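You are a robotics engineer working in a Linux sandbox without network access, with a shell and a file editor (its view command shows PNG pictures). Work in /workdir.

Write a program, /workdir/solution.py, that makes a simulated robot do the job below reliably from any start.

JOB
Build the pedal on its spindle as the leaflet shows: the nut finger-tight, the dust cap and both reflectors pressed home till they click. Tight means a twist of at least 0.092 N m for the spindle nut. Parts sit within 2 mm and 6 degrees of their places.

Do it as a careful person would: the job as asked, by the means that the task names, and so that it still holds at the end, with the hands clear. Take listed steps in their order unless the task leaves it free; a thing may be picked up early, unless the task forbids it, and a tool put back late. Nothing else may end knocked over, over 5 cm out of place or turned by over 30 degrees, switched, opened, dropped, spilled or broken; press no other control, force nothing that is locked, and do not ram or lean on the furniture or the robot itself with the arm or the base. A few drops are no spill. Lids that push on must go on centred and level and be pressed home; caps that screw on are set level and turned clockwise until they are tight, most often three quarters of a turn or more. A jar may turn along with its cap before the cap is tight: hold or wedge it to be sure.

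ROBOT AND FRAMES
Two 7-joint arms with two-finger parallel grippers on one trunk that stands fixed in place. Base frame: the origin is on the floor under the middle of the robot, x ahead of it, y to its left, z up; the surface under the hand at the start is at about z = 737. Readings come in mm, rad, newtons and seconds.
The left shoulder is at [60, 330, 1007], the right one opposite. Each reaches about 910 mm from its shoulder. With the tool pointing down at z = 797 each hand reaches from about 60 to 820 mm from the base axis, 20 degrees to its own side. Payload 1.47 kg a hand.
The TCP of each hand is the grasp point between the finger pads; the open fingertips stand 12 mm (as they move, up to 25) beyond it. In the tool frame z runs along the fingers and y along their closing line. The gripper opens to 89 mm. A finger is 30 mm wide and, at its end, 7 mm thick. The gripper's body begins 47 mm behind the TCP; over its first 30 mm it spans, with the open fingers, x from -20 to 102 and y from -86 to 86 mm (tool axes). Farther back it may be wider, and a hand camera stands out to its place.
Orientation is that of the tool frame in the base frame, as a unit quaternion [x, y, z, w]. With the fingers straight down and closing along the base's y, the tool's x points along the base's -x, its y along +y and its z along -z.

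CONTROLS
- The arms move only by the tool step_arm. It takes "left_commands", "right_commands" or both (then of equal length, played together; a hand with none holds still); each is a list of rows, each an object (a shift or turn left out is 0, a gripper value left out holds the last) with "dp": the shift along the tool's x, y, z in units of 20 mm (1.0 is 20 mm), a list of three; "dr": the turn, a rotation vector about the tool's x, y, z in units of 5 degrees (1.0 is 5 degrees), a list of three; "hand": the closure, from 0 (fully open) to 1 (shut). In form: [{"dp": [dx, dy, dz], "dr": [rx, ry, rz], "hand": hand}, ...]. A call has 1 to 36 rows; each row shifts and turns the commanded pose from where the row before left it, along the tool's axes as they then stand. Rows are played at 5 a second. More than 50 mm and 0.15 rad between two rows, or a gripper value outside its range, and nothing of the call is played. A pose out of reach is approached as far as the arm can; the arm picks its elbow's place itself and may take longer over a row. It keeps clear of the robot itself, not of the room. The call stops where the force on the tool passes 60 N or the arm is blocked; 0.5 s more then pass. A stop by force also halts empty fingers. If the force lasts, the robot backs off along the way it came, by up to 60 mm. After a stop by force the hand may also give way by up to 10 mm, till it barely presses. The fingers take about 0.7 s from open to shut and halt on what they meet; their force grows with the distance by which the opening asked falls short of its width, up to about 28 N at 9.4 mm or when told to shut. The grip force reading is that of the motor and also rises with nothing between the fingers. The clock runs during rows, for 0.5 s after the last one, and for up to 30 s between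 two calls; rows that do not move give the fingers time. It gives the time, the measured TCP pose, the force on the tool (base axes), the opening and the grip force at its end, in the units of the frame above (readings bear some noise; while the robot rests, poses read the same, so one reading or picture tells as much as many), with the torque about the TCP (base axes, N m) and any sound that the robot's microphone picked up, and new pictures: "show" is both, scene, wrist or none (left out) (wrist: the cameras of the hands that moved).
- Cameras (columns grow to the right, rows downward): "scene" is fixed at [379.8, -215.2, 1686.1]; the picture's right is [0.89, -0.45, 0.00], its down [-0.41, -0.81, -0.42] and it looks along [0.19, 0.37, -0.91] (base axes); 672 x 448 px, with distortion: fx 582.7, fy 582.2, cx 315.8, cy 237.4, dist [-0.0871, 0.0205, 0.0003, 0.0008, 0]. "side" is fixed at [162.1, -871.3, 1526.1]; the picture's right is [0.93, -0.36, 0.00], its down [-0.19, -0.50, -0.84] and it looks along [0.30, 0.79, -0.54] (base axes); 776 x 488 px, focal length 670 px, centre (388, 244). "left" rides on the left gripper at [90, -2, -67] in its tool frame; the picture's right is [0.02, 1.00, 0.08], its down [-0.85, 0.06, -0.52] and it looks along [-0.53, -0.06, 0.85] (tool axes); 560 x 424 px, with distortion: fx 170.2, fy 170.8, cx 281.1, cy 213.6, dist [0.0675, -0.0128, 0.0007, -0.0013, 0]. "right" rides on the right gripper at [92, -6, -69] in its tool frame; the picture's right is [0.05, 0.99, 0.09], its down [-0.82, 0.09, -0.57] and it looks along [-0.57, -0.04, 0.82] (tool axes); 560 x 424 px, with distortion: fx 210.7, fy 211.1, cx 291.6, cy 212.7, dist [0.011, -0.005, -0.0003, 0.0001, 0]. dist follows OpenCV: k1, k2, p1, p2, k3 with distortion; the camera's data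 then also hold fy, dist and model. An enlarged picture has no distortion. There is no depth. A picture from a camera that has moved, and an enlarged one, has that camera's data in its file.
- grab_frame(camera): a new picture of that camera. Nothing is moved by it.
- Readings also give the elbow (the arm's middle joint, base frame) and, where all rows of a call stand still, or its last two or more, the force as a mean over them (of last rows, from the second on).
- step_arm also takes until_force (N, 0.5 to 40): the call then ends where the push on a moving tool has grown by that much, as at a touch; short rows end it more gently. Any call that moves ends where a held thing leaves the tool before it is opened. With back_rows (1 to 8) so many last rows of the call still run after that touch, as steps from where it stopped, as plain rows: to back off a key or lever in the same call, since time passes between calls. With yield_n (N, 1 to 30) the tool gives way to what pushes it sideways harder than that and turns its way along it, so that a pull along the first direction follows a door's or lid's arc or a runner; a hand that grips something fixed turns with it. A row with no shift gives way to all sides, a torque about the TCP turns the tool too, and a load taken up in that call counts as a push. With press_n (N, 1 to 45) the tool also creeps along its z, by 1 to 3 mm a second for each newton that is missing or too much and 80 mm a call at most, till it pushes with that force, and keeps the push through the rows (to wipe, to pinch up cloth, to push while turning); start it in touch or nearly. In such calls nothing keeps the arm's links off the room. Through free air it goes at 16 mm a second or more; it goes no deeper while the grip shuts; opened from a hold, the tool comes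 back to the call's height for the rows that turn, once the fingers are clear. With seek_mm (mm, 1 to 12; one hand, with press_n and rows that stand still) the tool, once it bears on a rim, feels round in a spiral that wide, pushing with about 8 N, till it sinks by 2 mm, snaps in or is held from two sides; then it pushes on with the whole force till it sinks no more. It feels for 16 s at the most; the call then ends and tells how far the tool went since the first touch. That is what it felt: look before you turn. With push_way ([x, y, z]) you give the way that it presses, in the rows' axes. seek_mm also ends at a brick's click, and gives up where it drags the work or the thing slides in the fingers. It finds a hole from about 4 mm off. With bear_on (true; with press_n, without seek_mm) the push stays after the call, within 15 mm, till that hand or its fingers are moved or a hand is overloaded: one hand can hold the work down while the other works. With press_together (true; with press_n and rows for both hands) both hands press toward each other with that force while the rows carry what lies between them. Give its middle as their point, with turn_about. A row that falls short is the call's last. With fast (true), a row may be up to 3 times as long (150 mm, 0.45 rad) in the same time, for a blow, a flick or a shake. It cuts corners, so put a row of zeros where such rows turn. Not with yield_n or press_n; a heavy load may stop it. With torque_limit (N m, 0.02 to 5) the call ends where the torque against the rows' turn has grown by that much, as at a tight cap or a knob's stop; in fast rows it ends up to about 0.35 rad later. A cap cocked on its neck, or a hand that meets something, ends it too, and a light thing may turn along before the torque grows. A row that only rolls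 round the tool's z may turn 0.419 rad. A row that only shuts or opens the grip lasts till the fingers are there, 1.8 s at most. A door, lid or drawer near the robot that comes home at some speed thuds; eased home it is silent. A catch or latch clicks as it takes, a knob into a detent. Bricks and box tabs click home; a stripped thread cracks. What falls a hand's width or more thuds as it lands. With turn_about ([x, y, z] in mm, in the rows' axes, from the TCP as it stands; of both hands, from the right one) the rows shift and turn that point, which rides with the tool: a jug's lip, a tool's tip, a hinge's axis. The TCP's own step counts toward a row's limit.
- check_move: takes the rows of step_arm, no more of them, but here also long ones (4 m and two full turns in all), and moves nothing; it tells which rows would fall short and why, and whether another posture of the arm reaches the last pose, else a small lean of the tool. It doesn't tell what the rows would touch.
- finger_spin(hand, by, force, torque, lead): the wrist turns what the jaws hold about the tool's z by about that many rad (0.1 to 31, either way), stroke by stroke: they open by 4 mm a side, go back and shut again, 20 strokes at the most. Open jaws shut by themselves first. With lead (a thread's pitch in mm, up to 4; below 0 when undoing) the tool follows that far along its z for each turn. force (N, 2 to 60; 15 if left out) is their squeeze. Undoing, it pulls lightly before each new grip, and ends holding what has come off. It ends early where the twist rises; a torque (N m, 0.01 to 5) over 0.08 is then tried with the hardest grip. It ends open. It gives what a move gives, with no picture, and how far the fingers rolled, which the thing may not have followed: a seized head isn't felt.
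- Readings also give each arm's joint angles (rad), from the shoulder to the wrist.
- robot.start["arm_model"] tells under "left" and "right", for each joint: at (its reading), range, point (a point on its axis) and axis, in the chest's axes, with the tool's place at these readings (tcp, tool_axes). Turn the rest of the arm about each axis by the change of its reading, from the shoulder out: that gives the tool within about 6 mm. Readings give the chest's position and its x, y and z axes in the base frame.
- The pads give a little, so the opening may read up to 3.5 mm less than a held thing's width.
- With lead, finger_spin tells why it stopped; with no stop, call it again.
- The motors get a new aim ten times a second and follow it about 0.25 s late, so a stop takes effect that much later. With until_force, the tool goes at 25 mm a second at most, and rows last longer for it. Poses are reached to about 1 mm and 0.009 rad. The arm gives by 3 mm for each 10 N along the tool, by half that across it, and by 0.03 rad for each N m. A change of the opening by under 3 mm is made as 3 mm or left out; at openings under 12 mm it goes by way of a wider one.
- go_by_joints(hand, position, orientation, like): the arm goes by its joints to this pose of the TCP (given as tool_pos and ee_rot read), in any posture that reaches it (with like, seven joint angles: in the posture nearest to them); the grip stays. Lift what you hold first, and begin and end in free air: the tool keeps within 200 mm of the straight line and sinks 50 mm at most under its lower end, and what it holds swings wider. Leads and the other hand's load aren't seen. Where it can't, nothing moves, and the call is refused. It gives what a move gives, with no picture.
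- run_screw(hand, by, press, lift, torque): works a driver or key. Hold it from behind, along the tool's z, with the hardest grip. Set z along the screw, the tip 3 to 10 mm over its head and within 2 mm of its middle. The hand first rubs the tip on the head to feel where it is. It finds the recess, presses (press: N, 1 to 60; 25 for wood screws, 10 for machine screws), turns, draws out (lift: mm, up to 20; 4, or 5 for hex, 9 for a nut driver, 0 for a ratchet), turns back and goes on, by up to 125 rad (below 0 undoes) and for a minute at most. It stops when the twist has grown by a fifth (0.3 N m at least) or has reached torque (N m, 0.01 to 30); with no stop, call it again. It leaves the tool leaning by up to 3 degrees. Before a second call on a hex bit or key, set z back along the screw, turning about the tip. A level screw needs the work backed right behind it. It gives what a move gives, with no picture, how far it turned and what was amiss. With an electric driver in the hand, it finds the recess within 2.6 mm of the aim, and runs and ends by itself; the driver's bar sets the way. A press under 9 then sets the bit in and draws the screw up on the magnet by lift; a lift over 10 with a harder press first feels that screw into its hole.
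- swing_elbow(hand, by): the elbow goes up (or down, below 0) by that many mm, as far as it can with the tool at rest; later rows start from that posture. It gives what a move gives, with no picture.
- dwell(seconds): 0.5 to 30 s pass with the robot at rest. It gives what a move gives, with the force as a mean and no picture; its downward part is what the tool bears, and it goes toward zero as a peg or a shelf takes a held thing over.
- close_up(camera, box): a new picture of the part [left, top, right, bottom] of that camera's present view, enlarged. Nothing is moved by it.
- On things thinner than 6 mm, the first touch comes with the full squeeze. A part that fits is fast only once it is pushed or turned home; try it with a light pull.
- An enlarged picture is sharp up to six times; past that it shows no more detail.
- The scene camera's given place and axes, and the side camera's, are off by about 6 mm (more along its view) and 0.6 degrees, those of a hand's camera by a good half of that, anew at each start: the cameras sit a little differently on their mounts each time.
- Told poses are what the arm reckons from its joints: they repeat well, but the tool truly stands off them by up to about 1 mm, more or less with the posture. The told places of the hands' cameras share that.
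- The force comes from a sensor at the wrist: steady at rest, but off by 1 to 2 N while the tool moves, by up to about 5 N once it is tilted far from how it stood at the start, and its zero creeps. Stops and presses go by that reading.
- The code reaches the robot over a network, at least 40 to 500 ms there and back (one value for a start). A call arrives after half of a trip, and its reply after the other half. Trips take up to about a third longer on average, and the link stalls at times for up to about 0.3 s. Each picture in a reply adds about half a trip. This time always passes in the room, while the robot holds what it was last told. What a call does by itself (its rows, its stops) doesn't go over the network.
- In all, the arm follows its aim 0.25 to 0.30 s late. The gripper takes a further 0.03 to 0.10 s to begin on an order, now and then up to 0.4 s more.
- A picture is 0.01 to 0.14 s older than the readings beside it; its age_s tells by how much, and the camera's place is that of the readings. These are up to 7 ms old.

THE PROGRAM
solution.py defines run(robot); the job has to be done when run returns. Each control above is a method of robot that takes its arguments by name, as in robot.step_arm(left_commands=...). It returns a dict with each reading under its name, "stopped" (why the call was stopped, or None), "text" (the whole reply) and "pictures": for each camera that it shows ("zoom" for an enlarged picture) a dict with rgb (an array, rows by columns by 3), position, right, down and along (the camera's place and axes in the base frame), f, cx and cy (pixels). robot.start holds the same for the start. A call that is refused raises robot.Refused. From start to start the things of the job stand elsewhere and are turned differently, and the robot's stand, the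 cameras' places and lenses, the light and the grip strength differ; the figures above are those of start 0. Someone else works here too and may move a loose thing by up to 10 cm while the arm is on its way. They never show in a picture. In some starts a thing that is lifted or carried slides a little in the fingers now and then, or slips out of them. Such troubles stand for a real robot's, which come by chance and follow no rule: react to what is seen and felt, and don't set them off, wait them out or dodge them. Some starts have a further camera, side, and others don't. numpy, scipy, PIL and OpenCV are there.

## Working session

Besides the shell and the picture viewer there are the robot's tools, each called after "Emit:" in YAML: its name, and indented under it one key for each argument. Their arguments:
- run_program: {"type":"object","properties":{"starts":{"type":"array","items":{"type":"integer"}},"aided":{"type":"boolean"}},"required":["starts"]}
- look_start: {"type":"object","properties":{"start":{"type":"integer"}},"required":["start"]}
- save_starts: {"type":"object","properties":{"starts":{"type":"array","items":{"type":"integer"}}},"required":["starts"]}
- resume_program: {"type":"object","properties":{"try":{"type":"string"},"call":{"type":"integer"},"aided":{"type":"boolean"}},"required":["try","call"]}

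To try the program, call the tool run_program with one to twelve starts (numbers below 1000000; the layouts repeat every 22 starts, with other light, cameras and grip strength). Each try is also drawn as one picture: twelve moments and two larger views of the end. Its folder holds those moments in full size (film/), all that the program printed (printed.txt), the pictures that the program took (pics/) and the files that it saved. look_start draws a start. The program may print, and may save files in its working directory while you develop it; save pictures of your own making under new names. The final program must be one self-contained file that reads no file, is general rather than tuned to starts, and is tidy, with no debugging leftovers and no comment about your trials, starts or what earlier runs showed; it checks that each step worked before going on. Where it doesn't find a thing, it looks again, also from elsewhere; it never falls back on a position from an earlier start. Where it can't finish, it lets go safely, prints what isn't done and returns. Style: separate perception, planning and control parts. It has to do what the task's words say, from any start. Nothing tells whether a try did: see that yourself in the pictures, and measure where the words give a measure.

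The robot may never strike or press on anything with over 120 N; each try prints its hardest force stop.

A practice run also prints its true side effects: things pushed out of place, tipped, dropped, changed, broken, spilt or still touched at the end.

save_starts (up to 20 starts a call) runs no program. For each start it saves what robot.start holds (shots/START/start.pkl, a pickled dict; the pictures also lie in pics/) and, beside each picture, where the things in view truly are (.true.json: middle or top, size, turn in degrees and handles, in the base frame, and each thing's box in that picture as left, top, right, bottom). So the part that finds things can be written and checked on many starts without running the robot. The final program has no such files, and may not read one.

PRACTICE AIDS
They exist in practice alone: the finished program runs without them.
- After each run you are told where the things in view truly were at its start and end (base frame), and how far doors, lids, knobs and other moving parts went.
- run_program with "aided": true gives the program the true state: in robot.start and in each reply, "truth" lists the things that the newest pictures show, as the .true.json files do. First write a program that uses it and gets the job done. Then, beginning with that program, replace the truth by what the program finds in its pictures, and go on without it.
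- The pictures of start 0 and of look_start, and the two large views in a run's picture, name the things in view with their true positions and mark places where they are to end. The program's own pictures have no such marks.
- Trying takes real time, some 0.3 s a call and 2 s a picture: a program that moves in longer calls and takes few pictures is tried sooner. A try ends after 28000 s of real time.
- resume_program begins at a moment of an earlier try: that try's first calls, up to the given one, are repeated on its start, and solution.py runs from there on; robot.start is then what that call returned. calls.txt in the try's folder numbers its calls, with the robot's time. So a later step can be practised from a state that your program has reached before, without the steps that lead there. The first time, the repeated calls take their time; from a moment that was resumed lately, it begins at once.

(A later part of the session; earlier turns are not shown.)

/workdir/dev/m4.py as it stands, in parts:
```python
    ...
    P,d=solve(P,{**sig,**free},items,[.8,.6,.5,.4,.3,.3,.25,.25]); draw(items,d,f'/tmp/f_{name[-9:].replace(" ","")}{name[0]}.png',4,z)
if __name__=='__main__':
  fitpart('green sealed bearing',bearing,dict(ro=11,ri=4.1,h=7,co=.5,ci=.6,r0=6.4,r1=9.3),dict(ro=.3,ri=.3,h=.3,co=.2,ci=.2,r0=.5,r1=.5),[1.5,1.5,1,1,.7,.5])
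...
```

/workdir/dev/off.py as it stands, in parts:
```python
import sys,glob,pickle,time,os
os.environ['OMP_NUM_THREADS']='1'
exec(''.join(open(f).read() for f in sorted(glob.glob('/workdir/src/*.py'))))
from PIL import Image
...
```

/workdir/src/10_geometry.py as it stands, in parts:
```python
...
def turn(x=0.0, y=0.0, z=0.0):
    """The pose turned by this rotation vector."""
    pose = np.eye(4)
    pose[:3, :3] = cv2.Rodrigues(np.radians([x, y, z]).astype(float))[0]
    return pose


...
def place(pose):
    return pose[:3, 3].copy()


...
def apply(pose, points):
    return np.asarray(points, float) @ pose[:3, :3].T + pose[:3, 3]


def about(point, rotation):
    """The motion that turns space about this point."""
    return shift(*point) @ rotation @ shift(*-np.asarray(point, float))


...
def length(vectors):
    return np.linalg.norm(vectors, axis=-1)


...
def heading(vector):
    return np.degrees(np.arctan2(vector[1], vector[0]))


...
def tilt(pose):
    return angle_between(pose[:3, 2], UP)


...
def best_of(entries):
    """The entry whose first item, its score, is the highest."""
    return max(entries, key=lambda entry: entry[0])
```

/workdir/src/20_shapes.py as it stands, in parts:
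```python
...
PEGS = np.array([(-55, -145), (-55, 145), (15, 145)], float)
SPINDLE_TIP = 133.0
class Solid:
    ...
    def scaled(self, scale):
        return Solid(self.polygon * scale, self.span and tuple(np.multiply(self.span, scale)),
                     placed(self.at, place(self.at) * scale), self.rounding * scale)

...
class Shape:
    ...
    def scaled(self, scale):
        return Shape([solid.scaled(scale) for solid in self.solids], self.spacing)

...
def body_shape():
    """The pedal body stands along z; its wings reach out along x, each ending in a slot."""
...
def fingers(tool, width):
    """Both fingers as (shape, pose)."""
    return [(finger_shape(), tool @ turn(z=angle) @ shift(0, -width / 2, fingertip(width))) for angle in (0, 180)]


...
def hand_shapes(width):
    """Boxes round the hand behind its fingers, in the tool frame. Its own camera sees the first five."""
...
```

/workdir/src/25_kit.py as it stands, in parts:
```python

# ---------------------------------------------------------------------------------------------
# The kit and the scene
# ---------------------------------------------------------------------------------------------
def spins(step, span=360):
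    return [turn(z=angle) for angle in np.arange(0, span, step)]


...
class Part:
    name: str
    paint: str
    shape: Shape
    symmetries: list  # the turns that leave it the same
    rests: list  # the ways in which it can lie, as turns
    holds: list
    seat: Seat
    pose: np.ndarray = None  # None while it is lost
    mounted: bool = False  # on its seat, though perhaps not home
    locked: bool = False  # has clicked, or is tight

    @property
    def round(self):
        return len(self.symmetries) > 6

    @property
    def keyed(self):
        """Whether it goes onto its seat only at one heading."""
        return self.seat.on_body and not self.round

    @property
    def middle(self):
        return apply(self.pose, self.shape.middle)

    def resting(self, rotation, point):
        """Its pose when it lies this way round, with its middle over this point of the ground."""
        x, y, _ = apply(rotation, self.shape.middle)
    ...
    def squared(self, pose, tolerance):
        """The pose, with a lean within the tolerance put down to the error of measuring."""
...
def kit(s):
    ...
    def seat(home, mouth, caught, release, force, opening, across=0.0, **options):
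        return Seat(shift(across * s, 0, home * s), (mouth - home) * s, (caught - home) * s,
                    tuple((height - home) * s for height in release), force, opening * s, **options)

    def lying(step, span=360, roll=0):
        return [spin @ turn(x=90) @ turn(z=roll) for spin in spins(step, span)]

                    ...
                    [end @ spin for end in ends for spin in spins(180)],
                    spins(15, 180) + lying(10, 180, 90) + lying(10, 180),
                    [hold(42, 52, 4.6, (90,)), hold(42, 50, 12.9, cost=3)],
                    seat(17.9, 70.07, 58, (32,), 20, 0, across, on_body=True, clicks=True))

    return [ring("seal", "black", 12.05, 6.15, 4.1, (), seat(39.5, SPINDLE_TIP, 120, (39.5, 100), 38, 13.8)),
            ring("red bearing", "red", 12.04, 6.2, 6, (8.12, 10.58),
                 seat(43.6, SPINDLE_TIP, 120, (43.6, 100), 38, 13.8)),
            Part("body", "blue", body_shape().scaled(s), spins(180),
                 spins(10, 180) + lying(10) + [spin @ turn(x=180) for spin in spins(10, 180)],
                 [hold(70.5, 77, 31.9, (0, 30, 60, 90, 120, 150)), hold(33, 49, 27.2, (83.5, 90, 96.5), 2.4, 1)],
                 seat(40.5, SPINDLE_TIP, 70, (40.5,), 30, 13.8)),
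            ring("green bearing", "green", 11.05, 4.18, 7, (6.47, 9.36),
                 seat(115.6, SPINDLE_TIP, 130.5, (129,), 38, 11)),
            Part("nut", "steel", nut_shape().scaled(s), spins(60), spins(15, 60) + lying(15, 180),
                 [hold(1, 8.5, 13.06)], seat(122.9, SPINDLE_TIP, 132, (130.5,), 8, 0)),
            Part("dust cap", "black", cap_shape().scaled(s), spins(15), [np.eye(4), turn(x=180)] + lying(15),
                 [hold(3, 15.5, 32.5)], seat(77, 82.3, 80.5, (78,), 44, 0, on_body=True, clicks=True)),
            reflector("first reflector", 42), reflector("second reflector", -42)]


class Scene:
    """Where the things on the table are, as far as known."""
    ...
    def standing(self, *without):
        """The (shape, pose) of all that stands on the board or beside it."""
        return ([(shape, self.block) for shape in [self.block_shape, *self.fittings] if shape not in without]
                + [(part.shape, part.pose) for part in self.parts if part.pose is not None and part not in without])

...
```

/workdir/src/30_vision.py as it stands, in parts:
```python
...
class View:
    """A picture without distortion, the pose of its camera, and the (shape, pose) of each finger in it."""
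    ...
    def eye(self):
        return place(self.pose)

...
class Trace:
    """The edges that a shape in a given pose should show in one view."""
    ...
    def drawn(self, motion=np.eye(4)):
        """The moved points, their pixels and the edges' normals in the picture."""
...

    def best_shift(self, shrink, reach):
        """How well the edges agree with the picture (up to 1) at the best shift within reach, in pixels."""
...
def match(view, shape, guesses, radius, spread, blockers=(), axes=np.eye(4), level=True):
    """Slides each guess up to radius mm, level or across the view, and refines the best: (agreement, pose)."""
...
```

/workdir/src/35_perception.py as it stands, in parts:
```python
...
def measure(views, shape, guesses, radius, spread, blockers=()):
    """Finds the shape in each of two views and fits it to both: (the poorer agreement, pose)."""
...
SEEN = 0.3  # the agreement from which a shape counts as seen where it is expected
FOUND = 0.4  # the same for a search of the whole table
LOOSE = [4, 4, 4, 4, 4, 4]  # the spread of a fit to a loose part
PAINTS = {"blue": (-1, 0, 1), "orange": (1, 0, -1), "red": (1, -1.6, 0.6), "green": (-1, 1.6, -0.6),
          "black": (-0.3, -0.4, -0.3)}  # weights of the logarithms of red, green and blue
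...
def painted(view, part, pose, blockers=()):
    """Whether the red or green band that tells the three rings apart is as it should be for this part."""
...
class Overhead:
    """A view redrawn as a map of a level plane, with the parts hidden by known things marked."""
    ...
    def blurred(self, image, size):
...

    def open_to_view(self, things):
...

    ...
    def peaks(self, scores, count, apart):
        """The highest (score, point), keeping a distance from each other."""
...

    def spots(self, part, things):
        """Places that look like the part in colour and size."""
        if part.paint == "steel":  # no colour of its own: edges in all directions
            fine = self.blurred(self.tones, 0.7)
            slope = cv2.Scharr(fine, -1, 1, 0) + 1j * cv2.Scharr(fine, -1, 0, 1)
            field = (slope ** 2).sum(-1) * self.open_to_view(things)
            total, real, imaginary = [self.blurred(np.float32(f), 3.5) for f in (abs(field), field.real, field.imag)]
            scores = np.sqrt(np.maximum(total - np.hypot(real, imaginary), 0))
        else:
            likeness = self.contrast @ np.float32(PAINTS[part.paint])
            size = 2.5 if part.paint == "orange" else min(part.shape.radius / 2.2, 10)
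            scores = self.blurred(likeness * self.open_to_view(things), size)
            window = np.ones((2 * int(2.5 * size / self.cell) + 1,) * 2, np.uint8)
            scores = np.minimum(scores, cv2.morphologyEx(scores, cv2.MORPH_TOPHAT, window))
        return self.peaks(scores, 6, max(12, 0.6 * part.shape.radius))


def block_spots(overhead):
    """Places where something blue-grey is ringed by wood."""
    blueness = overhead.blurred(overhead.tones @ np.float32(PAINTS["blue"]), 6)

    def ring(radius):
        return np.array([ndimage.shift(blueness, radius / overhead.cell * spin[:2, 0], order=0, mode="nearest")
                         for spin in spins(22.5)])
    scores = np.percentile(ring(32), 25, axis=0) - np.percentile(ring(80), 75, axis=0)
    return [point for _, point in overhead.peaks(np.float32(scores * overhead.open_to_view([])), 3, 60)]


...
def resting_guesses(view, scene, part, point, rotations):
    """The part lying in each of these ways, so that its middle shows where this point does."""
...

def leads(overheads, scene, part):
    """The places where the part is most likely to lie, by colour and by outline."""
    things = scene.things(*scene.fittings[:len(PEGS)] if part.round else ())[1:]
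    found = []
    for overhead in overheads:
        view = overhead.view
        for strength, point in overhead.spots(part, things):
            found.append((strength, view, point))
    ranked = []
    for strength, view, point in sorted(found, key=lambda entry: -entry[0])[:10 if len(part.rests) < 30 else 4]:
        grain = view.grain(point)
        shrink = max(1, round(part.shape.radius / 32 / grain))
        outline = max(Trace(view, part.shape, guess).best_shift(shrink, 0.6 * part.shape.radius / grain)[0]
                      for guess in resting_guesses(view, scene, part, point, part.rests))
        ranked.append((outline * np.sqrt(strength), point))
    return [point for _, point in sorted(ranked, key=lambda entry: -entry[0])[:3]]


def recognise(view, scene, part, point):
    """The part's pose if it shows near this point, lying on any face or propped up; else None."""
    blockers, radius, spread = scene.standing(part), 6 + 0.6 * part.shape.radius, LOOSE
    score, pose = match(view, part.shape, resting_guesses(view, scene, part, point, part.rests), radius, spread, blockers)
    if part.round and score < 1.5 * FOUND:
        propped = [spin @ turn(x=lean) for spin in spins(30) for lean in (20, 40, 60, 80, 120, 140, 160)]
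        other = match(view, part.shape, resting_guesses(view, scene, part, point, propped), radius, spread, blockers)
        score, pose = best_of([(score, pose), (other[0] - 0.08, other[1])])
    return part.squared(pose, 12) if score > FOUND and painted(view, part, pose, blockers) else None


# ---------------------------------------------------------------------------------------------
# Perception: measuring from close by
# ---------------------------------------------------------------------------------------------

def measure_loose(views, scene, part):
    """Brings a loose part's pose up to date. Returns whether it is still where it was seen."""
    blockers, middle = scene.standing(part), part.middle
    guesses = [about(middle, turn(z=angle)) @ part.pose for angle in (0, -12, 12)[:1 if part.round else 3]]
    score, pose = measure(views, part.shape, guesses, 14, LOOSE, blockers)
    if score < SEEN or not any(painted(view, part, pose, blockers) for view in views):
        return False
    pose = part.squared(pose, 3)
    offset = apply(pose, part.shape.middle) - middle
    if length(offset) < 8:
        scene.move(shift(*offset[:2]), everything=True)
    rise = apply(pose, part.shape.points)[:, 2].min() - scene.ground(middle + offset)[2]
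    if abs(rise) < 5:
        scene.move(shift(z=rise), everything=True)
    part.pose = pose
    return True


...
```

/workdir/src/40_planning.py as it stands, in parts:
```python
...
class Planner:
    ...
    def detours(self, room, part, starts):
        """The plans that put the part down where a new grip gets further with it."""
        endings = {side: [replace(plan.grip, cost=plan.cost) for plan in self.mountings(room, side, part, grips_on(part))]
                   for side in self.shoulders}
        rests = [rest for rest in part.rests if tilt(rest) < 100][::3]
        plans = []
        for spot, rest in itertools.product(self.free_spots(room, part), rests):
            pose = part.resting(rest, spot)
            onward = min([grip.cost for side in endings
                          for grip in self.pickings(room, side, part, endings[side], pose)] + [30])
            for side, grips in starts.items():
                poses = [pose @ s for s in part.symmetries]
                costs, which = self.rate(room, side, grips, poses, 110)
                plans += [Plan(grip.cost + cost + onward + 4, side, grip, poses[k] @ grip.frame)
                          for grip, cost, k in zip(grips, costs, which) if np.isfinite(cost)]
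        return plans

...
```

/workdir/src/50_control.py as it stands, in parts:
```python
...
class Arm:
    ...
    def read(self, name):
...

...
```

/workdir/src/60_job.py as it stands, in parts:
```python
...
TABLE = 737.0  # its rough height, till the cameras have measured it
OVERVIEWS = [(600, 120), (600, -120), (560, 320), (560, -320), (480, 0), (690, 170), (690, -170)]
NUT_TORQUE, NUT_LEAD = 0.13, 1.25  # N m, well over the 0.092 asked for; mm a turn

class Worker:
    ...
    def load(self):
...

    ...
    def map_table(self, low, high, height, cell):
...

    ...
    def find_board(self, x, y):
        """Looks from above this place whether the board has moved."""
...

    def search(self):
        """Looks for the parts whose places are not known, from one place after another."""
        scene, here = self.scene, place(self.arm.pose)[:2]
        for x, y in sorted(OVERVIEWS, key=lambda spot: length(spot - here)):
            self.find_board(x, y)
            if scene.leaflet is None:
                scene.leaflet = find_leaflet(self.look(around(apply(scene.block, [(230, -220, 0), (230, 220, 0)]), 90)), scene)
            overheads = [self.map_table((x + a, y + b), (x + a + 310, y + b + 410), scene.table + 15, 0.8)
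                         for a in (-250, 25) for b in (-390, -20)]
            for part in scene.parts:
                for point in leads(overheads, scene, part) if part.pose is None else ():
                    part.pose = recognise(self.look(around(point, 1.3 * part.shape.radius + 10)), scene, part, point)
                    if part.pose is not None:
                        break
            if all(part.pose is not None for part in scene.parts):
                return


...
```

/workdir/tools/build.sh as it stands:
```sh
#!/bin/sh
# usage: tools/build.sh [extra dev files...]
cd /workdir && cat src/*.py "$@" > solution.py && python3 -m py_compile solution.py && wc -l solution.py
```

```bash
cd /workdir && for s in 48 50 76; do echo == $s; cut -c1-230 runs/022_start$s/log.txt; done
```

```text
== 48
[12/1/18] calib 0.52 [ 1.29  2.17 -0.46] [-0.28  0.15  0.02]
[17/1/22] sight_block [626. -40. 749.] v2:0.80
[21/2/27] sight_block [619.42 -41.24 744.99] v3:0.79
[22/2/27] size_block [619.65 -40.47 746.89] yaw 87.3 tilt 0.0 0.954 [([619.0, -41.0, 810.0], -93.0, 0)]
[26/3/30] track [619.8  -40.55 746.89] yaw -2.8 tilt 0.0 v4:0.78
[27/3/30] leaflet v5 [844.69 -39.26 735.44] yaw -4.8 tilt 0.0
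[31/3/30] recognise seal [575.6   98.4  750.44] -> [574.71 102.02 754.33] yaw -0.1 tilt 0.0 v10:0.89 [([573.0, 102.0, 755.0], 98.0, 0)]
[32/3/30] recognise red bearing [649.   100.8  750.44] -> [643.71 100.44 753.27] yaw 0.2 tilt 0.0 v11:0.87 [([642.0, 99.0, 756.0], 65.0, 3)]
[48/9/30] recognise body [828.2  176.8  750.44] -> [802.34 177.46 737.16] yaw 80.3 tilt 0.0 v12:0.53 [([801.0, 178.0, 774.0], -94.0, 0)]
[51/10/30] recognise green bearing [ 749.   -179.6   750.44] -> None v13:0.09 v13:0.31 [([559.0, -178.0, 757.0], 89.0, 0)]
[53/11/30] recognise green bearing [678.6  126.4  750.44] -> None v14:0.08 v14:0.50 [([559.0, -178.0, 757.0], 89.0, 0)]
[55/12/30] recognise green bearing [666.6  125.6  750.44] -> None v15:0.07 v15:0.52 [([559.0, -178.0, 757.0], 89.0, 0)]
[57/13/30] recognise nut [ 649.   -134.8   750.44] -> [ 649.7  -134.42  747.38] yaw 19.7 tilt 0.0 v16:0.87 [([648.0, -135.0, 750.0], -100.0, 0)]
[59/14/30] recognise dust cap [645.   133.6  750.44] -> [645.11 139.83 747.87] yaw -0.5 tilt 0.0 v17:0.90 [([644.0, 140.0, 756.0], 137.0, 0)]
[60/14/30] recognise first reflector [ 730.6  -216.4   750.44] -> [ 716.78 -207.02  747.77] yaw 114.1 tilt 0.0 v18:0.75 [([730.0, -159.0, 771.0], 82.0, 0), ([716.0, -207.0, 771.0], 113.0, 0)]
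[62/15/30] recognise second reflector [ 745.8  -163.6   750.44] -> [ 731.08 -158.41  746.86] yaw 80.9 tilt 0.0 v19:0.72 [([730.0, -159.0, 771.0], 82.0, 0), ([716.0, -207.0, 771.0], 113.0, 0)]
[63/15/55] not reached [-0.25  0.7   1.66] [-0.    0.07 -0.  ]
[64/16/57] track [619.85 -40.7  746.89] yaw -2.8 tilt 0.0 v20:0.78
[67/16/57] recognise green bearing [ 567.4  -184.4   750.45] -> [ 561.54 -179.98  748.04] yaw 0.3 tilt 0.0 v25:0.92 [([559.0, -178.0, 757.0], 89.0, 0)]
== 50
[10/0/18] calib 0.56 [-1.62 -2.38 -0.85] [-0.42  0.26 -0.04]
[13/1/21] sight_block [596. 377. 749.] v2:0.16
[14/2/21] sight_block [599. 182. 749.] v3:0.81
[18/2/26] sight_block [598.53 177.13 753.56] v4:0.76
[18/2/26] size_block [598.51 176.24 759.29] yaw 3.4 tilt 0.0 0.9469 [([600.0, 177.0, 824.0], -87.0, 0)]
[20/3/29] track [598.67 175.93 759.29] yaw 3.3 tilt 0.0 v5:0.73
[20/3/29] leaflet v6 [824.61 148.98 747.93] yaw 3.3 tilt 0.0
[24/4/29] recognise seal [ 408.4  -472.4   762.93] -> [ 402.57 -479.97  754.67] yaw 1.7 tilt 41.1 v11:0.16 v11:0.50 [([556.0, 37.0, 770.0], -82.0, 0)]
[26/5/29] recognise red bearing [ 809.8  -484.4   762.93] -> [ 827.43 -482.65  759.11] yaw -59.5 tilt 90.0 v12:0.17 v12:0.52 [([540.0, 311.0, 771.0], -85.0, 0)]
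[38/10/29] recognise body [666.6   48.8  762.93] -> None v13:0.16 [([602.0, 356.0, 799.0], 7.0, 0)]
[41/12/29] recognise body [ 775.4  -454.8   762.93] -> None v14:0.15 [([602.0, 356.0, 799.0], 7.0, 0)]
[46/13/29] recognise body [ 707.4  -510.    762.93] -> None v15:0.14 [([602.0, 356.0, 799.0], 7.0, 0)]
[49/14/29] recognise green bearing [701.8  104.   762.93] -> None v16:0.13 v16:0.48 [([605.0, 315.0, 772.0], 107.0, 0)]
[53/15/29] recognise green bearing [ 746.6  -474.    762.93] -> None v17:0.19 v17:0.38 [([605.0, 315.0, 772.0], 107.0, 0)]
[56/15/29] recognise green bearing [ 800.2  -461.2   762.93] -> None v18:0.08 v18:0.45 [([605.0, 315.0, 772.0], 107.0, 0)]
[59/16/29] recognise nut [665.8   48.   762.93] -> [666.99  46.41 757.19] yaw 23.9 tilt 0.0 v19:0.69 [([668.0, 47.0, 765.0], -36.0, 0)]
[63/18/29] recognise dust cap [ 745.8  -488.4   762.93] -> None v20:0.40 v20:0.40 [([743.0, 286.0, 771.0], 77.0, 0)]
[66/18/29] recognise dust cap [ 796.2  -478.8   762.93] -> None v21:0.23 v21:0.36 [([743.0, 286.0, 771.0], 77.0, 0)]
[70/19/29] recognise dust cap [ 808.2  -479.6   762.93] -> None v22:0.21 v22:0.34 [([743.0, 286.0, 771.0], 77.0, 0)]
[74/20/29] recognise first reflector [701.8  103.2  762.93] -> [691.16  81.08 760.66] yaw 92.8 tilt 0.0 v23:0.85 [([693.0, 83.0, 785.0], 94.0, 0), ([693.0, 33.0, 785.0], 107.0, 0)]
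[78/21/29] recognise second reflector [689.    32.   762.93] -> [691.81  31.83 760.79] yaw 106.7 tilt 0.0 v24:0.83 [([693.0, 83.0, 785.0], 94.0, 0), ([693.0, 33.0, 785.0], 107.0, 0)]
[81/22/59] track [598.55 175.99 759.29] yaw 3.4 tilt 0.0 v25:0.72
[99/28/59] recognise body [644.2  370.4  762.92] -> [602.59 359.66 753.46] yaw 7.1 tilt 0.0 v30:0.50 [([602.0, 356.0, 799.0], 7.0, 0)]
[101/28/59] recognise green bearing [607.4  317.6  762.92] -> [604.61 314.53 765.62] yaw 0.1 tilt 0.0 v31:0.88 [([605.0, 315.0, 772.0], 107.0, 0)]
[103/29/59] recognise dust cap [737.   281.6  762.92] -> [743.41 287.18 755.79] yaw 0.7 tilt 0.0 v32:0.91 [([743.0, 286.0, 771.0], 77.0, 0)]
== 76
[10/1/17] calib 0.5 [ 2.47  3.53 -3.05] [0.23 0.02 0.01]
[13/1/20] sight_block [464.  44. 749.] v2:0.17
[15/2/20] sight_block [605.  68. 749.] v3:0.79
[18/2/24] sight_block [601.9   68.15 758.24] v4:0.78
[18/2/24] size_block [602.08  67.15 749.61] yaw -0.7 tilt 0.0 0.9798 [([602.0, 66.0, 815.0], -91.0, 0)]
[20/3/27] not reached [0.75 1.2  0.46] [-0.17  0.29 -0.27]
[21/3/28] not reached [-0.85 -1.   -0.54] [ 0.34 -0.18  0.07]
[23/3/29] track [602.25  66.81 749.61] yaw -0.6 tilt 0.0 v5:0.79
[23/3/29] leaflet v6 [819.06  59.71 737.86] yaw 3.4 tilt 0.0
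[27/4/29] recognise seal [550.   205.6  752.86] -> [548.93 210.02 756.86] yaw -0.0 tilt 0.0 v11:0.85 [([549.0, 208.0, 760.0], 82.0, 4)]
[29/4/29] recognise red bearing [719.4   -6.4  752.86] -> None v12:0.12 v12:0.21 [([546.0, -75.0, 760.0], 89.0, 0)]
[32/5/29] recognise red bearing [629.   236.8  752.86] -> None v13:0.11 v13:0.40 [([546.0, -75.0, 760.0], 89.0, 0)]
[34/6/29] recognise red bearing [608.4  244.8  752.86] -> None v14:0.08 v14:0.43 [([546.0, -75.0, 760.0], 89.0, 0)]
[56/12/29] recognise body [479.6    7.2  752.86] -> None v15:0.32 [([456.0, 41.0, 755.0], -36.0, 92)]
[62/14/29] recognise body [443.6   14.4  752.86] -> [479.79  74.68 754.33] yaw -35.2 tilt 90.0 v16:0.76 [([456.0, 41.0, 755.0], -36.0, 92)]
[63/14/29] recognise green bearing [619.6  223.2  752.86] -> [618.74 211.37 755.6 ] yaw 0.2 tilt 0.0 v17:0.84 [([618.0, 209.0, 761.0], -95.0, 0)]
[67/15/29] recognise nut [ 537.2  -182.    752.86] -> [ 537.32 -183.46  737.17] yaw -1.2 tilt 0.0 v18:0.73 [([537.0, -184.0, 742.0], 121.0, 0)]
[70/16/29] recognise dust cap [640.4  174.4  752.86] -> [640.21 178.39 748.27] yaw -0.1 tilt 0.0 v19:0.91 [([640.0, 176.0, 760.0], -145.0, 0)]
[74/17/29] recognise first reflector [727.4  -54.4  752.86] -> [711.79 -62.88 749.19] yaw 112.3 tilt 0.0 v20:0.70 [([715.0, -12.0, 775.0], 98.0, 0), ([711.0, -64.0, 775.0], 113.0, 0)]
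[78/18/29] recognise second reflector [ 538.   -116.4   752.86] -> None v21:0.36 [([715.0, -12.0, 775.0], 98.0, 0), ([711.0, -64.0, 775.0], 113.0, 0)]
[79/19/29] recognise second reflector [733.     3.2  752.86] -> [715.33 -11.49 750.17] yaw 99.2 tilt 0.0 v22:0.66 [([715.0, -12.0, 775.0], 98.0, 0), ([711.0, -64.0, 775.0], 113.0, 0)]
[80/19/52] not reached [-0.05  1.7  -2.84] [-0.42  0.41 -0.21]
[82/19/53] track [602.31  66.97 749.61] yaw -0.9 tilt 0.0 v23:0.77
[86/20/53] recognise red bearing [ 741.   -108.4   752.86] -> None v28:0.08 v28:0.52 [([546.0, -75.0, 760.0], 89.0, 0)]
[87/21/53] recognise red bearing [521.2  238.4  752.86] -> None v29:0.08 v29:0.35 [([546.0, -75.0, 760.0], 89.0, 0)]
[88/21/53] recognise red bearing [539.6  241.6  752.86] -> None v30:0.08 v30:0.51 [([546.0, -75.0, 760.0], 89.0, 0)]
[90/21/62] not reached [ 1.9  0.5 -2.3] [-0.23 -0.04  0.3 ]
[94/22/70] calib 0.54 [-0.74 -2.29 -2.42] [-0.02  0.06 -0.13]
[96/22/73] track [600.4   67.88 749.61] yaw -0.8 tilt 0.0 v31:0.78
[98/22/73] recognise red bearing [542.4  -64.4  752.86] -> [544.28 -73.03 755.06] yaw 0.1 tilt 0.0 v36:0.96 [([546.0, -75.0, 760.0], 89.0, 0)]
```

```bash
cd /workdir && for s in 45 52 57 61 63 75; do echo == $s; grep -E "calib|size_block|leaflet|recognise" runs/022_start$s/log.txt | sed -E 's/^\[[^]]*\] //; s/recognise ([a-z ]+) \[[^]]*\] ->/\1/' | cut -c1-170; done
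```

```text
== 45
calib 0.48 [-0.99  0.58 -3.38] [-0.04 -0.06  0.07]
size_block [652.73  26.   755.81] yaw 81.2 tilt 0.0 0.9887 [([651.0, 25.0, 822.0], -99.0, 0)]
leaflet v5 [846.04  25.49 743.95] yaw -8.9 tilt 0.0
seal [ 575.31 -109.82  765.07] yaw -0.0 tilt 0.0 v10:0.91 [([574.0, -111.0, 765.0], 91.0, 0)]
red bearing [621.13 183.16 755.45] yaw -0.0 tilt 0.0 v11:0.80 [([621.0, 176.0, 766.0], 74.0, 0)]
body [523.83 182.66 823.37] yaw 14.2 tilt 180.0 v12:0.52 [([524.0, 180.0, 784.0], 14.0, 0)]
green bearing [689.7  168.51 761.21] yaw -0.2 tilt 0.0 v13:0.84 [([689.0, 165.0, 767.0], -83.0, 0)]
nut [784.14 -32.02 757.96] yaw 30.1 tilt 0.0 v14:0.67 [([784.0, -33.0, 760.0], -89.0, 0)]
dust cap [509.67 -79.59 743.05] yaw 0.4 tilt 0.0 v15:0.93 [([508.0, -80.0, 754.0], -70.0, 0)]
first reflector [ 736.67 -105.39  757.26] yaw 89.1 tilt 0.0 v16:0.86 [([736.0, -107.0, 781.0], 90.0, 0), ([741.0, -152.0, 781.0], 83.0, 0)]
second reflector [ 742.04 -149.84  757.35] yaw 82.8 tilt 0.0 v17:0.88 [([736.0, -107.0, 781.0], 90.0, 0), ([741.0, -152.0, 781.0], 83.0, 0)]
== 52
calib 0.52 [ 1.54 -1.12 -1.31] [-0.17  0.04 -0.13]
size_block [619.85 -89.91 745.09] yaw 4.4 tilt 0.0 0.9806 [([620.0, -90.0, 812.0], -86.0, 0)]
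leaflet v5 [823.24 -64.44 733.33] yaw 1.4 tilt 0.0
seal [ 576.35 -235.03  754.69] yaw -0.0 tilt 0.0 v10:0.87 [([576.0, -236.0, 756.0], -101.0, 0)]
red bearing [555.05  51.19 753.6 ] yaw -0.0 tilt 0.0 v11:0.87 [([555.0, 50.0, 757.0], -77.0, 0)]
body [745.4  -17.44 748.75] yaw 32.3 tilt 0.0 v12:0.82 [([746.0, -18.0, 787.0], 32.0, 0)]
green bearing [624.21  58.7  747.67] yaw -0.0 tilt 0.0 v13:0.90 [([624.0, 55.0, 758.0], -79.0, 0)]
nut [ 487.42 -138.48  735.74] yaw 8.1 tilt 0.0 v14:0.75 [([487.0, -139.0, 739.0], 74.0, 0)]
dust cap [524.25 -28.2  746.6 ] yaw -0.3 tilt 0.0 v15:0.92 [([524.0, -29.0, 757.0], -19.0, 0)]
first reflector [ 751.05 -159.01  746.18] yaw 110.6 tilt 0.0 v16:0.82 [([751.0, -160.0, 772.0], 110.0, 0), ([722.0, -211.0, 772.0], 110.0, 0)]
second reflector [ 722.62 -210.81  745.06] yaw 111.3 tilt 0.0 v17:0.84 [([751.0, -160.0, 772.0], 110.0, 0), ([722.0, -211.0, 772.0], 110.0, 0)]
== 57
calib 0.56 [-1.93 -2.64  0.41] [0.05 0.17 0.14]
size_block [597.58  25.67 745.82] yaw 83.1 tilt 0.0 0.9864 [([598.0, 26.0, 812.0], -97.0, 0)]
leaflet v6 [816.53  69.68 733.98] yaw 1.0 tilt 0.0
seal [560.57 175.59 751.41] yaw -0.1 tilt 0.0 v11:0.77 [([561.0, 173.0, 756.0], -76.0, 0)]
red bearing [ 525.97 -110.08  751.96] yaw 0.3 tilt 0.0 v12:0.93 [([527.0, -110.0, 757.0], -80.0, 0)]
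body [723.91 215.52 748.47] yaw 140.8 tilt 90.0 v13:0.76 [([749.0, 245.0, 750.0], 141.0, 90)]
green bearing [629.6  168.39 751.22] yaw 0.1 tilt 0.0 v14:0.82 [([630.0, 166.0, 757.0], -74.0, 0)]
nut [780.69  20.09 736.03] yaw 7.1 tilt 0.0 v15:0.67 [([782.0, 21.0, 739.0], -115.0, 0)]
dust cap [546.9  120.32 744.77] yaw -0.2 tilt 0.0 v16:0.88 [([547.0, 119.0, 756.0], 20.0, 0)]
first reflector [ 676.18 -108.07  746.42] yaw 64.7 tilt 0.0 v17:0.81 [([692.0, -76.0, 772.0], 76.0, 0), ([677.0, -108.0, 772.0], 65.0, 0)]
second reflector [690.93 -75.89 747.96] yaw 75.9 tilt 0.0 v18:0.73 [([692.0, -76.0, 772.0], 76.0, 0), ([677.0, -108.0, 772.0], 65.0, 0)]
== 61
calib 0.53 [ 5.09 -1.3  -5.39] [-0.02  0.09 -0.  ]
size_block [665.3  -37.05 744.97] yaw 77.7 tilt 0.0 0.962 [([667.0, -38.0, 810.0], -102.0, 0)]
leaflet v5 [850.44 -71.17 733.43] yaw -7.3 tilt 0.0
seal [642.73 109.98 754.32] yaw 0.0 tilt 0.0 v10:0.86 [([645.0, 110.0, 755.0], 99.0, 0)]
red bearing [708.29  99.1  753.38] yaw -0.1 tilt 0.0 v11:0.87 [([711.0, 99.0, 756.0], -109.0, 0)]
body [545.29 107.3  812.48] yaw 100.5 tilt 180.0 v12:0.61 [([548.0, 107.0, 774.0], 100.0, 0)]
green bearing [ 583.26 -163.8   747.84] yaw 0.1 tilt 0.0 v13:0.99 [([585.0, -164.0, 757.0], -107.0, 0)]
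nut [774.87  97.74 746.53] yaw 48.3 tilt 0.0 v14:0.64 [([778.0, 98.0, 750.0], -72.0, 0)]
dust cap [ 709.5  -277.    731.85] yaw 0.2 tilt 0.0 v15:0.88 [([711.0, -278.0, 744.0], 80.0, 0)]
first reflector [ 740.19 -220.95  743.08] yaw 92.8 tilt 0.0 v16:0.86 [([731.0, -145.0, 771.0], 92.0, 0), ([742.0, -222.0, 771.0], 92.0, 0)]
second reflector [ 728.79 -143.8   744.95] yaw 93.9 tilt 0.0 v17:0.77 [([731.0, -145.0, 771.0], 92.0, 0), ([742.0, -222.0, 771.0], 92.0, 0)]
== 63
calib 0.41 [-6.62  2.25  0.86] [-0.14  0.29  0.16]
size_block [637.73  16.22 752.05] yaw 84.5 tilt 0.0 0.9194 [([638.0, 17.0, 811.0], -96.0, 0)]
leaflet v5 [860.17   5.86 741.02] yaw 2.4 tilt 0.0
seal [ 574.01 -112.49  760.62] yaw 0.1 tilt 0.0 v10:0.88 [([574.0, -113.0, 758.0], -88.0, 0)]
red bearing [599.13 159.21 752.44] yaw -0.2 tilt 0.0 v11:0.85 [([599.0, 155.0, 759.0], 73.0, 0)]
body [ 638.54 -127.51  753.72] yaw 159.6 tilt 0.0 v12:0.80 [([639.0, -127.0, 787.0], 160.0, 0)]
green bearing [665.53 152.7  752.31] yaw -0.1 tilt 0.0 v13:0.77 [([665.0, 149.0, 760.0], -96.0, 0)]
nut [570.08  46.92 751.77] yaw 37.2 tilt 0.0 v14:0.73 [([571.0, 47.0, 753.0], 160.0, 0)]
dust cap [ 823.61 -180.44  741.39] yaw 0.4 tilt 0.0 v15:0.90 [([825.0, -181.0, 748.0], -125.0, 0)]
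first reflector [ 739.9  -113.73  753.36] yaw 91.8 tilt 0.0 v16:0.88 [([715.0, -111.0, 773.0], 77.0, 0), ([741.0, -114.0, 773.0], 93.0, 0)]
second reflector [ 713.94 -110.84  752.93] yaw 77.7 tilt 0.0 v17:0.83 [([715.0, -111.0, 773.0], 77.0, 0), ([741.0, -114.0, 773.0], 93.0, 0)]
== 75
calib 0.56 [2.   1.06 0.55] [ 0.19  0.31 -0.28]
size_block [640.97 -27.2  743.46] yaw 89.7 tilt 0.0 0.9277 [([641.0, -27.0, 804.0], -90.0, 0)]
leaflet v5 [868.89 -22.22 732.32] yaw 3.7 tilt 0.0
seal [590.27 107.64 750.14] yaw -0.0 tilt 0.0 v10:0.86 [([590.0, 107.0, 752.0], 96.0, 0)]
red bearing [ 588.49 -162.49  747.12] yaw -0.1 tilt 0.0 v11:0.99 [([589.0, -162.0, 753.0], -89.0, 0)]
body [668.35 205.78 807.78] yaw 51.2 tilt 180.0 v12:0.53 [([669.0, 207.0, 769.0], -129.0, 0)]
green bearing [656.01 110.83 745.21] yaw -0.0 tilt 0.0 v13:0.88 [([655.0, 108.0, 753.0], -89.0, 0)]
nut [504.23 132.72 732.91] yaw 17.8 tilt 0.0 v14:0.77 [([504.0, 133.0, 735.0], -42.0, 0)]
dust cap [853.42  63.83 741.89] yaw -86.1 tilt 34.0 v15:0.58 v15:0.76 [([851.0, 64.0, 745.0], 134.0, 146)]
first reflector [ 731.94 -188.69  742.87] yaw 82.6 tilt 0.0 v16:0.69 [([738.0, -100.0, 766.0], -94.0, 0), ([732.0, -189.0, 766.0], 83.0, 0)]
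second reflector [ 737.84 -100.07  742.76] yaw 86.2 tilt 0.0 v17:0.77 [([738.0, -100.0, 766.0], -94.0, 0), ([732.0, -189.0, 766.0], 83.0, 0)]
```

```bash
cd /workdir && cat > dev/view.py <<'EOF'
import sys,glob,pickle,time,os
os.environ['OMP_NUM_THREADS']='1'
exec(''.join(open(f).read() for f in sorted(glob.glob('/workdir/src/*.py'))))
from PIL import Image
np.set_printoptions(precision=2,suppress=True,linewidth=200)
def rundir(r):
    """'22/50' -> runs/022_start50"""
    a,b=r.split('/'); return glob.glob(f'/workdir/runs/{int(a):03d}_*start{b}')[0]
def getview(r,n):
    d=pickle.load(open(f'{rundir(r)}/v{n:03d}.pkl','rb'))
    rgb=cv2.imdecode(d['jpg'],1); tool=d['tool']
    bl=fingers(tool,d['width'])+[(s,tool) for s in hand_shapes(round(d['width']))[:5]]
    v=View(dict(rgb=rgb,f=d['f'],cx=d['c'][0]+.5,cy=d['c'][1]+.5),d['pose'],bl); v.n=n; v.d=d; v.tool=tool
    return v
def getscene(v):
    s=v.d['scene']; sc=Scene(s['block'],s['scale']); sc.leaflet=s['leaflet']
    for p,(pose,m) in zip(sc.parts,s['parts']): p.pose=pose; p.mounted=m
    return sc
def overlay(v,items,size=None,text=''):
    im=v.rgb.astype(np.uint8).copy()
    for sh,pose in items:
        for p in Trace(v,sh,pose).drawn()[1]: cv2.circle(im,tuple(np.round(p*16).astype(int)),14,(0,255,0),-1,cv2.LINE_AA,4)
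    if size: im=cv2.resize(im,(size,size*3//4),interpolation=cv2.INTER_AREA)
    cv2.putText(im,f'v{v.n} {text}',(4,14),0,.45,(255,255,0),1,cv2.LINE_AA)
    return im
def sheet(ims,cols,out='/tmp/a.png'):
    ims=list(ims)
    while len(ims)%cols: ims.append(ims[0]*0)
    Image.fromarray(np.vstack([np.hstack(ims[i:i+cols]) for i in range(0,len(ims),cols)])).save(out)
def P(p): return 'None' if p is None else f"{place(p)} yaw {heading(p[:3,0]):.1f} tilt {tilt(p):.1f}"
if __name__=='__main__':
    # view.py cols width run/start:n,n,n ...   (negative n: no overlay)
    cols,size=int(sys.argv[1]),int(sys.argv[2]); ims=[]
    for a in sys.argv[3:]:
        r,ns=a.split(':'); F=pickle.load(open(rundir(r)+'/fits.pkl','rb'))
        for n in map(int,ns.split(',')):
            v=getview(r,abs(n)); items=[]; t=''
            if n>0 and v.d['scene']:
                sc=getscene(v); S={p.name:p.shape for p in sc.parts}; S['block']=sc.block_shape
                for k,(pose,s) in F.get(n,{}).items(): items.append((S[k],pose)); t+=f' {k[:6]} {s:.2f}'
            ims.append(overlay(v,items,size,t))
    sheet(ims,cols)
EOF
python3 dev/view.py 4 400 22/76:7,8,9,10 22/50:7,9,11,12 22/45:12 22/48:12 22/61:12 22/75:15
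```

```text
(no output)
```

View /tmp/a.png

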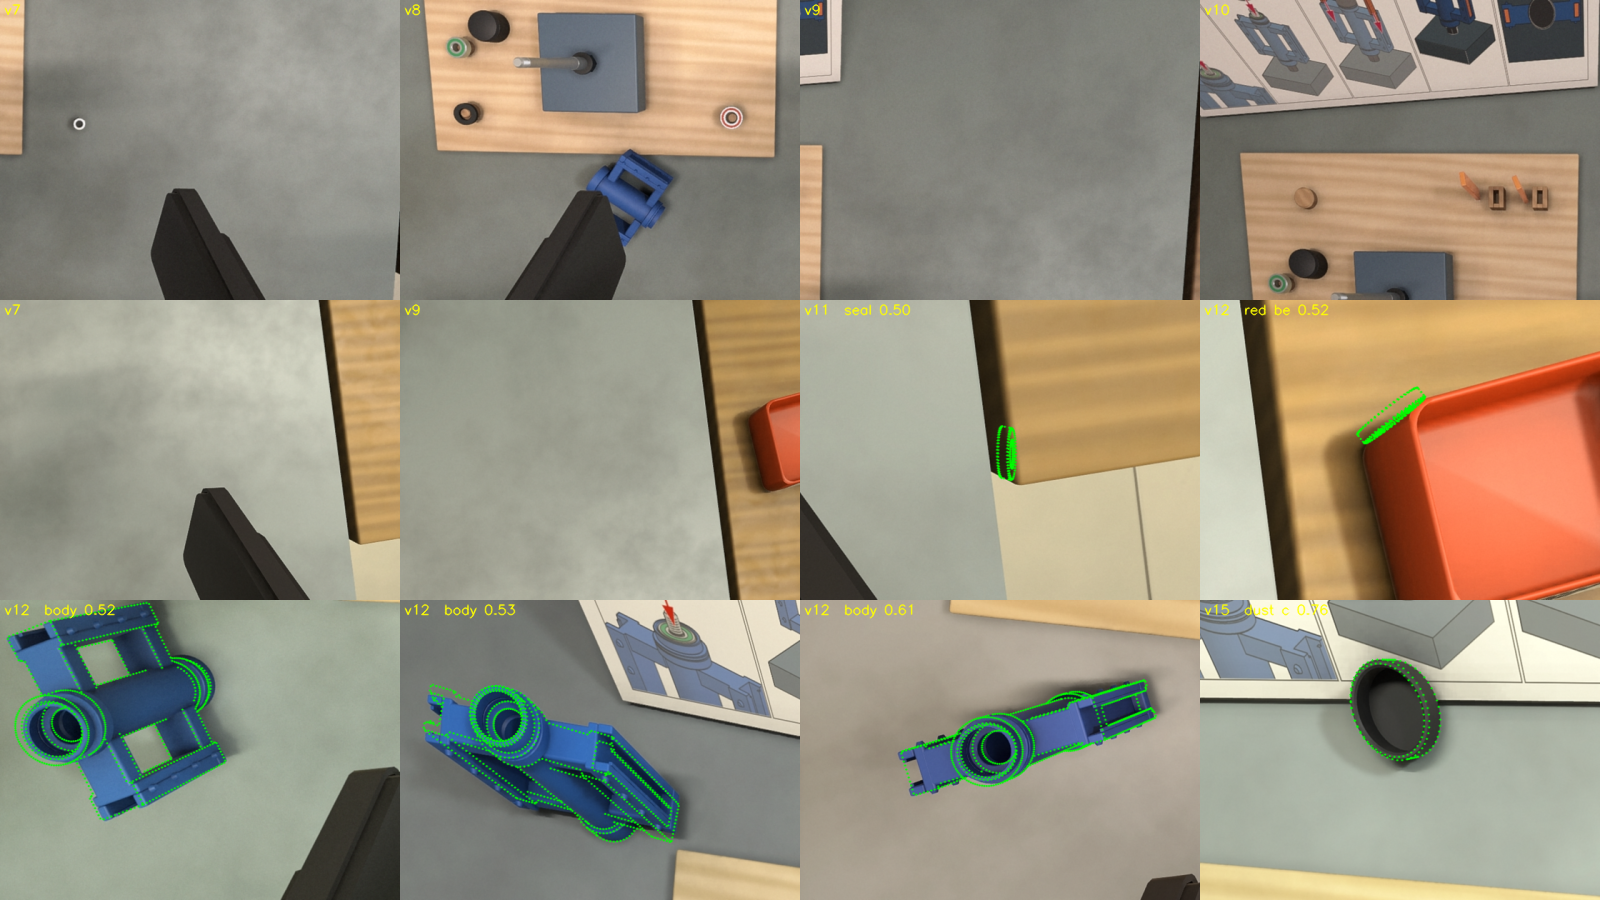

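```bash
cd /workdir && python3 - <<'EOF'
import re
p='src/35_perception.py'; s=open(p).read()
old=s[s.index('    def spots(self, part, things):'):s.index('def block_spots')]
new='''    def spots(self, part, things):
        """Places that look like the part in colour and size."""
        likeness = self.contrast @ np.float32(PAINTS[part.paint])
        size = 2.5 if part.paint == "orange" else min(part.shape.radius / 2.2, 10)
        scores = self.blurred(likeness * self.open_to_view(things), size)
        window = np.ones((2 * int(2.5 * size / self.cell) + 1,) * 2, np.uint8)
        scores = np.minimum(scores, cv2.morphologyEx(scores, cv2.MORPH_TOPHAT, window))
        return self.peaks(scores, 6, max(12, 0.6 * part.shape.radius))

    def busy_spots(self, part, things):
        """Places with edges in all directions, as on bare steel, which has no colour of its own."""
        fine = self.blurred(self.tones, 0.7)
        slope = cv2.Scharr(fine, -1, 1, 0) + 1j * cv2.Scharr(fine, -1, 0, 1)
        field = (slope ** 2).sum(-1) * self.open_to_view(things)
        total, real, imaginary = [self.blurred(np.float32(values), 0.5 * part.shape.radius)
                                  for values in (abs(field), field.real, field.imag)]
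        return self.peaks(np.sqrt(np.maximum(total - np.hypot(real, imaginary), 0)), 6, 14)


'''
s=s.replace(old,new)
old=s[s.index('def leads('):s.index('# ---------------------------------------------------------------------------------------------\n# Perception: measuring from close by')]
new='''def leads(overheads, scene, part):
    """The places where the part is most likely to lie, by colour, by texture and by outline."""
    things = scene.things(*scene.fittings[:len(PEGS)] if part.round else ())[1:]
    cues = [Overhead.spots] * (part.paint in PAINTS) + [Overhead.busy_spots] * (part.paint in ("steel", "red", "green"))
    ranked = []
    for cue in cues:
        found = sorted(((strength, overhead.view, point) for overhead in overheads
                        for strength, point in cue(overhead, part, things)), key=lambda entry: -entry[0])
        for strength, view, point in found[:10 if len(part.rests) < 30 else 4]:
            grain = view.grain(point)
            shrink = max(1, round(part.shape.radius / 32 / grain))
            outline = max(Trace(view, part.shape, guess).best_shift(shrink, 0.6 * part.shape.radius / grain)[0]
                          for guess in resting_guesses(view, scene, part, point, part.rests))
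            ranked.append((outline * np.sqrt(strength / found[0][0]), point))
    points = []
    for _, point in sorted(ranked, key=lambda entry: -entry[0]):
        if all(length(point - other) > 10 for other in points):
            points.append(point)
    return points[:4]


def recognise(view, scene, part, point):
    """The part's pose if it shows near this point, lying on any face or propped up; else None."""
    blockers, shape = scene.standing(part), part.shape

    def best(rotations):
        guesses = resting_guesses(view, scene, part, point, rotations)
        _, pose = match(view, shape, guesses, 6 + 0.6 * shape.radius, LOOSE, blockers)
        return best_of(match(view, shape, swivelled(part, pose @ flip, 5), 4, LOOSE, blockers) for flip in part.flips)

    score, pose = best(part.rests)
    if part.round and score < PLAIN:
        propped = best([spin @ turn(x=lean) for spin in spins(30) for lean in (20, 40, 60, 80)])
        score, pose = best_of([(score, pose), propped]) if propped[0] > PLAIN - 0.1 else (score, pose)
    return part.squared(pose, 12) if score > FOUND and painted(view, part, pose, blockers) else None


def swivelled(part, pose, angle):
    """The pose, and the same turned to each side by this angle."""
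    return [about(apply(pose, part.shape.middle), turn(z=k * angle)) @ pose for k in (0, -1, 1)]


'''
s=s.replace(old,new)
s=s.replace('''FOUND = 0.4  # the same for a search of the whole table
''','''FOUND = 0.4  # the same for a search of the whole table
PLAIN = 0.7  # from here on no other pose needs trying
''')
s=s.replace('''    guesses = [about(middle, turn(z=angle)) @ part.pose for angle in (0, -12, 12)[:1 if part.round else 3]]
    score, pose = measure(views, part.shape, guesses, 14, LOOSE, blockers)
''','''    score, pose = best_of(measure(views, part.shape, swivelled(part, part.pose @ flip, 10), 14, LOOSE, blockers)
                          for flip in part.flips)
''')
open(p,'w').write(s)
p='src/25_kit.py'; s=open(p).read()
s=s.replace('''                 spins(10, 180) + lying(10) + [spin @ turn(x=180) for spin in spins(10, 180)],
''','''                 spins(10, 180) + lying(10, 180),
''').replace('''            Part("body", "blue", body_shape().scaled(s), spins(180),
                 spins(10, 180)''','''            Part("body", "blue", body_shape().scaled(s), spins(180), spins(10, 180)''')
s=s.replace("seat(40.5, SPINDLE_TIP, 70, (40.5,), 30, 13.8)),","seat(40.5, SPINDLE_TIP, 70, (40.5,), 30, 13.8), sided=True),")
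s=s.replace("[np.eye(4), turn(x=180)] + lying(15),","[np.eye(4)] + lying(15, 180),")
s=s.replace("on_body=True, clicks=True)),\n            reflector","on_body=True, clicks=True), sided=True),\n            reflector")
s=s.replace('''    seat: Seat
    pose:''','''    seat: Seat
    sided: bool = False  # its top differs from its bottom
    pose:''')
s=s.replace('''    @property
    def middle(self):
        return apply(self.pose''','''    @property
    def flips(self):
        """The turns, end for end, that could be mistaken for each other."""
        return [np.eye(4), about(self.shape.middle, turn(x=180))][:1 + self.sided]

    @property
    def middle(self):
        return apply(self.pose''')
open(p,'w').write(s)
EOF
cat > /tmp/t1.py <<'EOF'
exec(open('/workdir/dev/view.py').read().split("if __name__")[0])
for r,n,k,pt in [('22/45',12,2,None),('22/48',12,2,None),('22/61',12,2,None),('22/75',12,2,None),('22/75',15,5,None),('22/44',13,2,None),('22/50',30,2,None),('22/76',16,2,None),('22/76',15,2,None),('22/57',13,2,None),('22/57',16,5,None),('22/63',15,5,None),('22/50',11,0,None),('22/50',12,1,None)]:
    v=getview(r,n); sc=getscene(v)
    line=[l for l in open(rundir(r)+'/log.txt') if f' v{n}:' in l and 'recognise' in l][0]
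    pt=np.array(re.search(r'recognise [a-z ]+\[([^]]*)\]',line).group(1).split(),float)
    t=time.time(); part=sc.parts[k]; pose=recognise(v,sc,part,pt)
    print(r,part.name,P(pose),pose is not None and (apply(pose,part.shape.middle),[round(match(v,part.shape,[pose@f],3,LOOSE)[0],2) for f in part.flips]),round(time.time()-t,1),line[line.index('[(['):].strip())
EOF
python3 /tmp/t1.py
```

```text
22/45 body [524.28 179.95 744.94] yaw 13.8 tilt 0.0 (array([524.28, 179.95, 785.63]), [0.83, 0.43]) 1.6 [([524.0, 180.0, 784.0], 14.0, 0)]
22/48 body [801.87 176.32 738.15] yaw 86.4 tilt 0.0 (array([801.87, 176.32, 777.41]), [0.85, 0.54]) 1.4 [([801.0, 178.0, 774.0], -94.0, 0)]
22/61 body [545.32 107.26 735.24] yaw 100.5 tilt 0.0 (array([545.32, 107.26, 774.83]), [0.87, 0.61]) 1.5 [([548.0, 107.0, 774.0], 100.0, 0)]
22/75 body [668.63 207.   731.93] yaw 51.1 tilt 0.0 (array([668.63, 207.  , 770.1 ]), [0.79, 0.57]) 1.4 [([669.0, 207.0, 769.0], -129.0, 0)]
22/75 dust cap [844.09  61.93 755.95] yaw -80.9 tilt 145.9 (array([849.44,  62.79, 747.94]), [0.79, 0.77]) 0.8 [([851.0, 64.0, 745.0], 134.0, 146)]
22/44 body [469.21 -11.32 753.2 ] yaw 84.3 tilt 90.0 (array([428.57,  -7.3 , 753.2 ]), [0.81, 0.56]) 1.6 [([428.0, -8.0, 753.0], -96.0, 90)]
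22/50 body [601.91 357.31 756.84] yaw 7.0 tilt 0.0 (array([601.91, 357.31, 795.8 ]), [0.8, 0.6]) 1.4 [([602.0, 356.0, 799.0], 7.0, 0)]
22/76 body [480.03  74.49 754.42] yaw 144.7 tilt 90.0 (array([456.75,  41.57, 754.42]), [0.8, 0.53]) 1.5 [([456.0, 41.0, 755.0], -36.0, 92)]
22/76 body [480.06  74.51 754.36] yaw 144.8 tilt 90.0 (array([456.8 ,  41.58, 754.36]), [0.8, 0.54]) 1.5 [([456.0, 41.0, 755.0], -36.0, 92)]
22/57 body [723.91 215.52 748.47] yaw 140.8 tilt 90.0 (array([749.54, 247.  , 748.47]), [0.76, 0.53]) 1.5 [([749.0, 245.0, 750.0], 141.0, 90)]
22/57 dust cap [546.92 120.25 744.88] yaw 4.6 tilt 0.0 (array([546.92, 120.25, 755.17]), [0.89, 0.75]) 0.4 [([547.0, 119.0, 756.0], 20.0, 0)]
22/63 dust cap [ 823.63 -180.45  741.37] yaw -4.9 tilt 0.0 (array([ 823.63, -180.45,  750.95]), [0.91, 0.71]) 0.4 [([825.0, -181.0, 748.0], -125.0, 0)]
22/50 seal None False 0.6 [([556.0, 37.0, 770.0], -82.0, 0)]
22/50 red bearing None False 0.6 [([540.0, 311.0, 771.0], -85.0, 0)]
```

```bash
cd /workdir && python3 - <<'EOF'
p='src/60_job.py'; s=open(p).read()
s=s.replace('''OVERVIEWS = [(600, 120), (600, -120), (560, 320), (560, -320), (480, 0), (690, 170), (690, -170)]
''','''OVERVIEWS = [(600, 60), (600, -120), (560, 260), (560, -260), (480, 0), (690, 150), (690, -150)]
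''')
s=s.replace('''        scene, here = self.scene, place(self.arm.pose)[:2]
        for x, y in sorted(OVERVIEWS, key=lambda spot: length(spot - here)):
            self.find_board(x, y)
''','''        scene, middle = self.scene, self.scene.block[1, 3]
        for x, y in OVERVIEWS:
            self.find_board(x, middle + y)
''')
s=s.replace('''            overheads = [self.map_table((x + a, y + b), (x + a + 310, y + b + 410), scene.table + 15, 0.8)
                         for a in (-250, 25) for b in (-390, -20)]
''','''            overheads = [self.map_table((near, right), (near + 320, right + 430), scene.table + 15, 0.8)
                         for near in (320, 610) for right in (middle - 410, middle - 20)]
''')
open(p,'w').write(s)
p='src/40_planning.py'; s=open(p).read()
s=s.replace("rests = [rest for rest in part.rests if tilt(rest) < 100][::3]","rests = [rest @ flip for rest in part.rests[::3] for flip in part.flips if tilt(rest @ flip) < 100]")
open(p,'w').write(s)
EOF
tools/build.sh dev/log.py
```

```text
1930 solution.py
```

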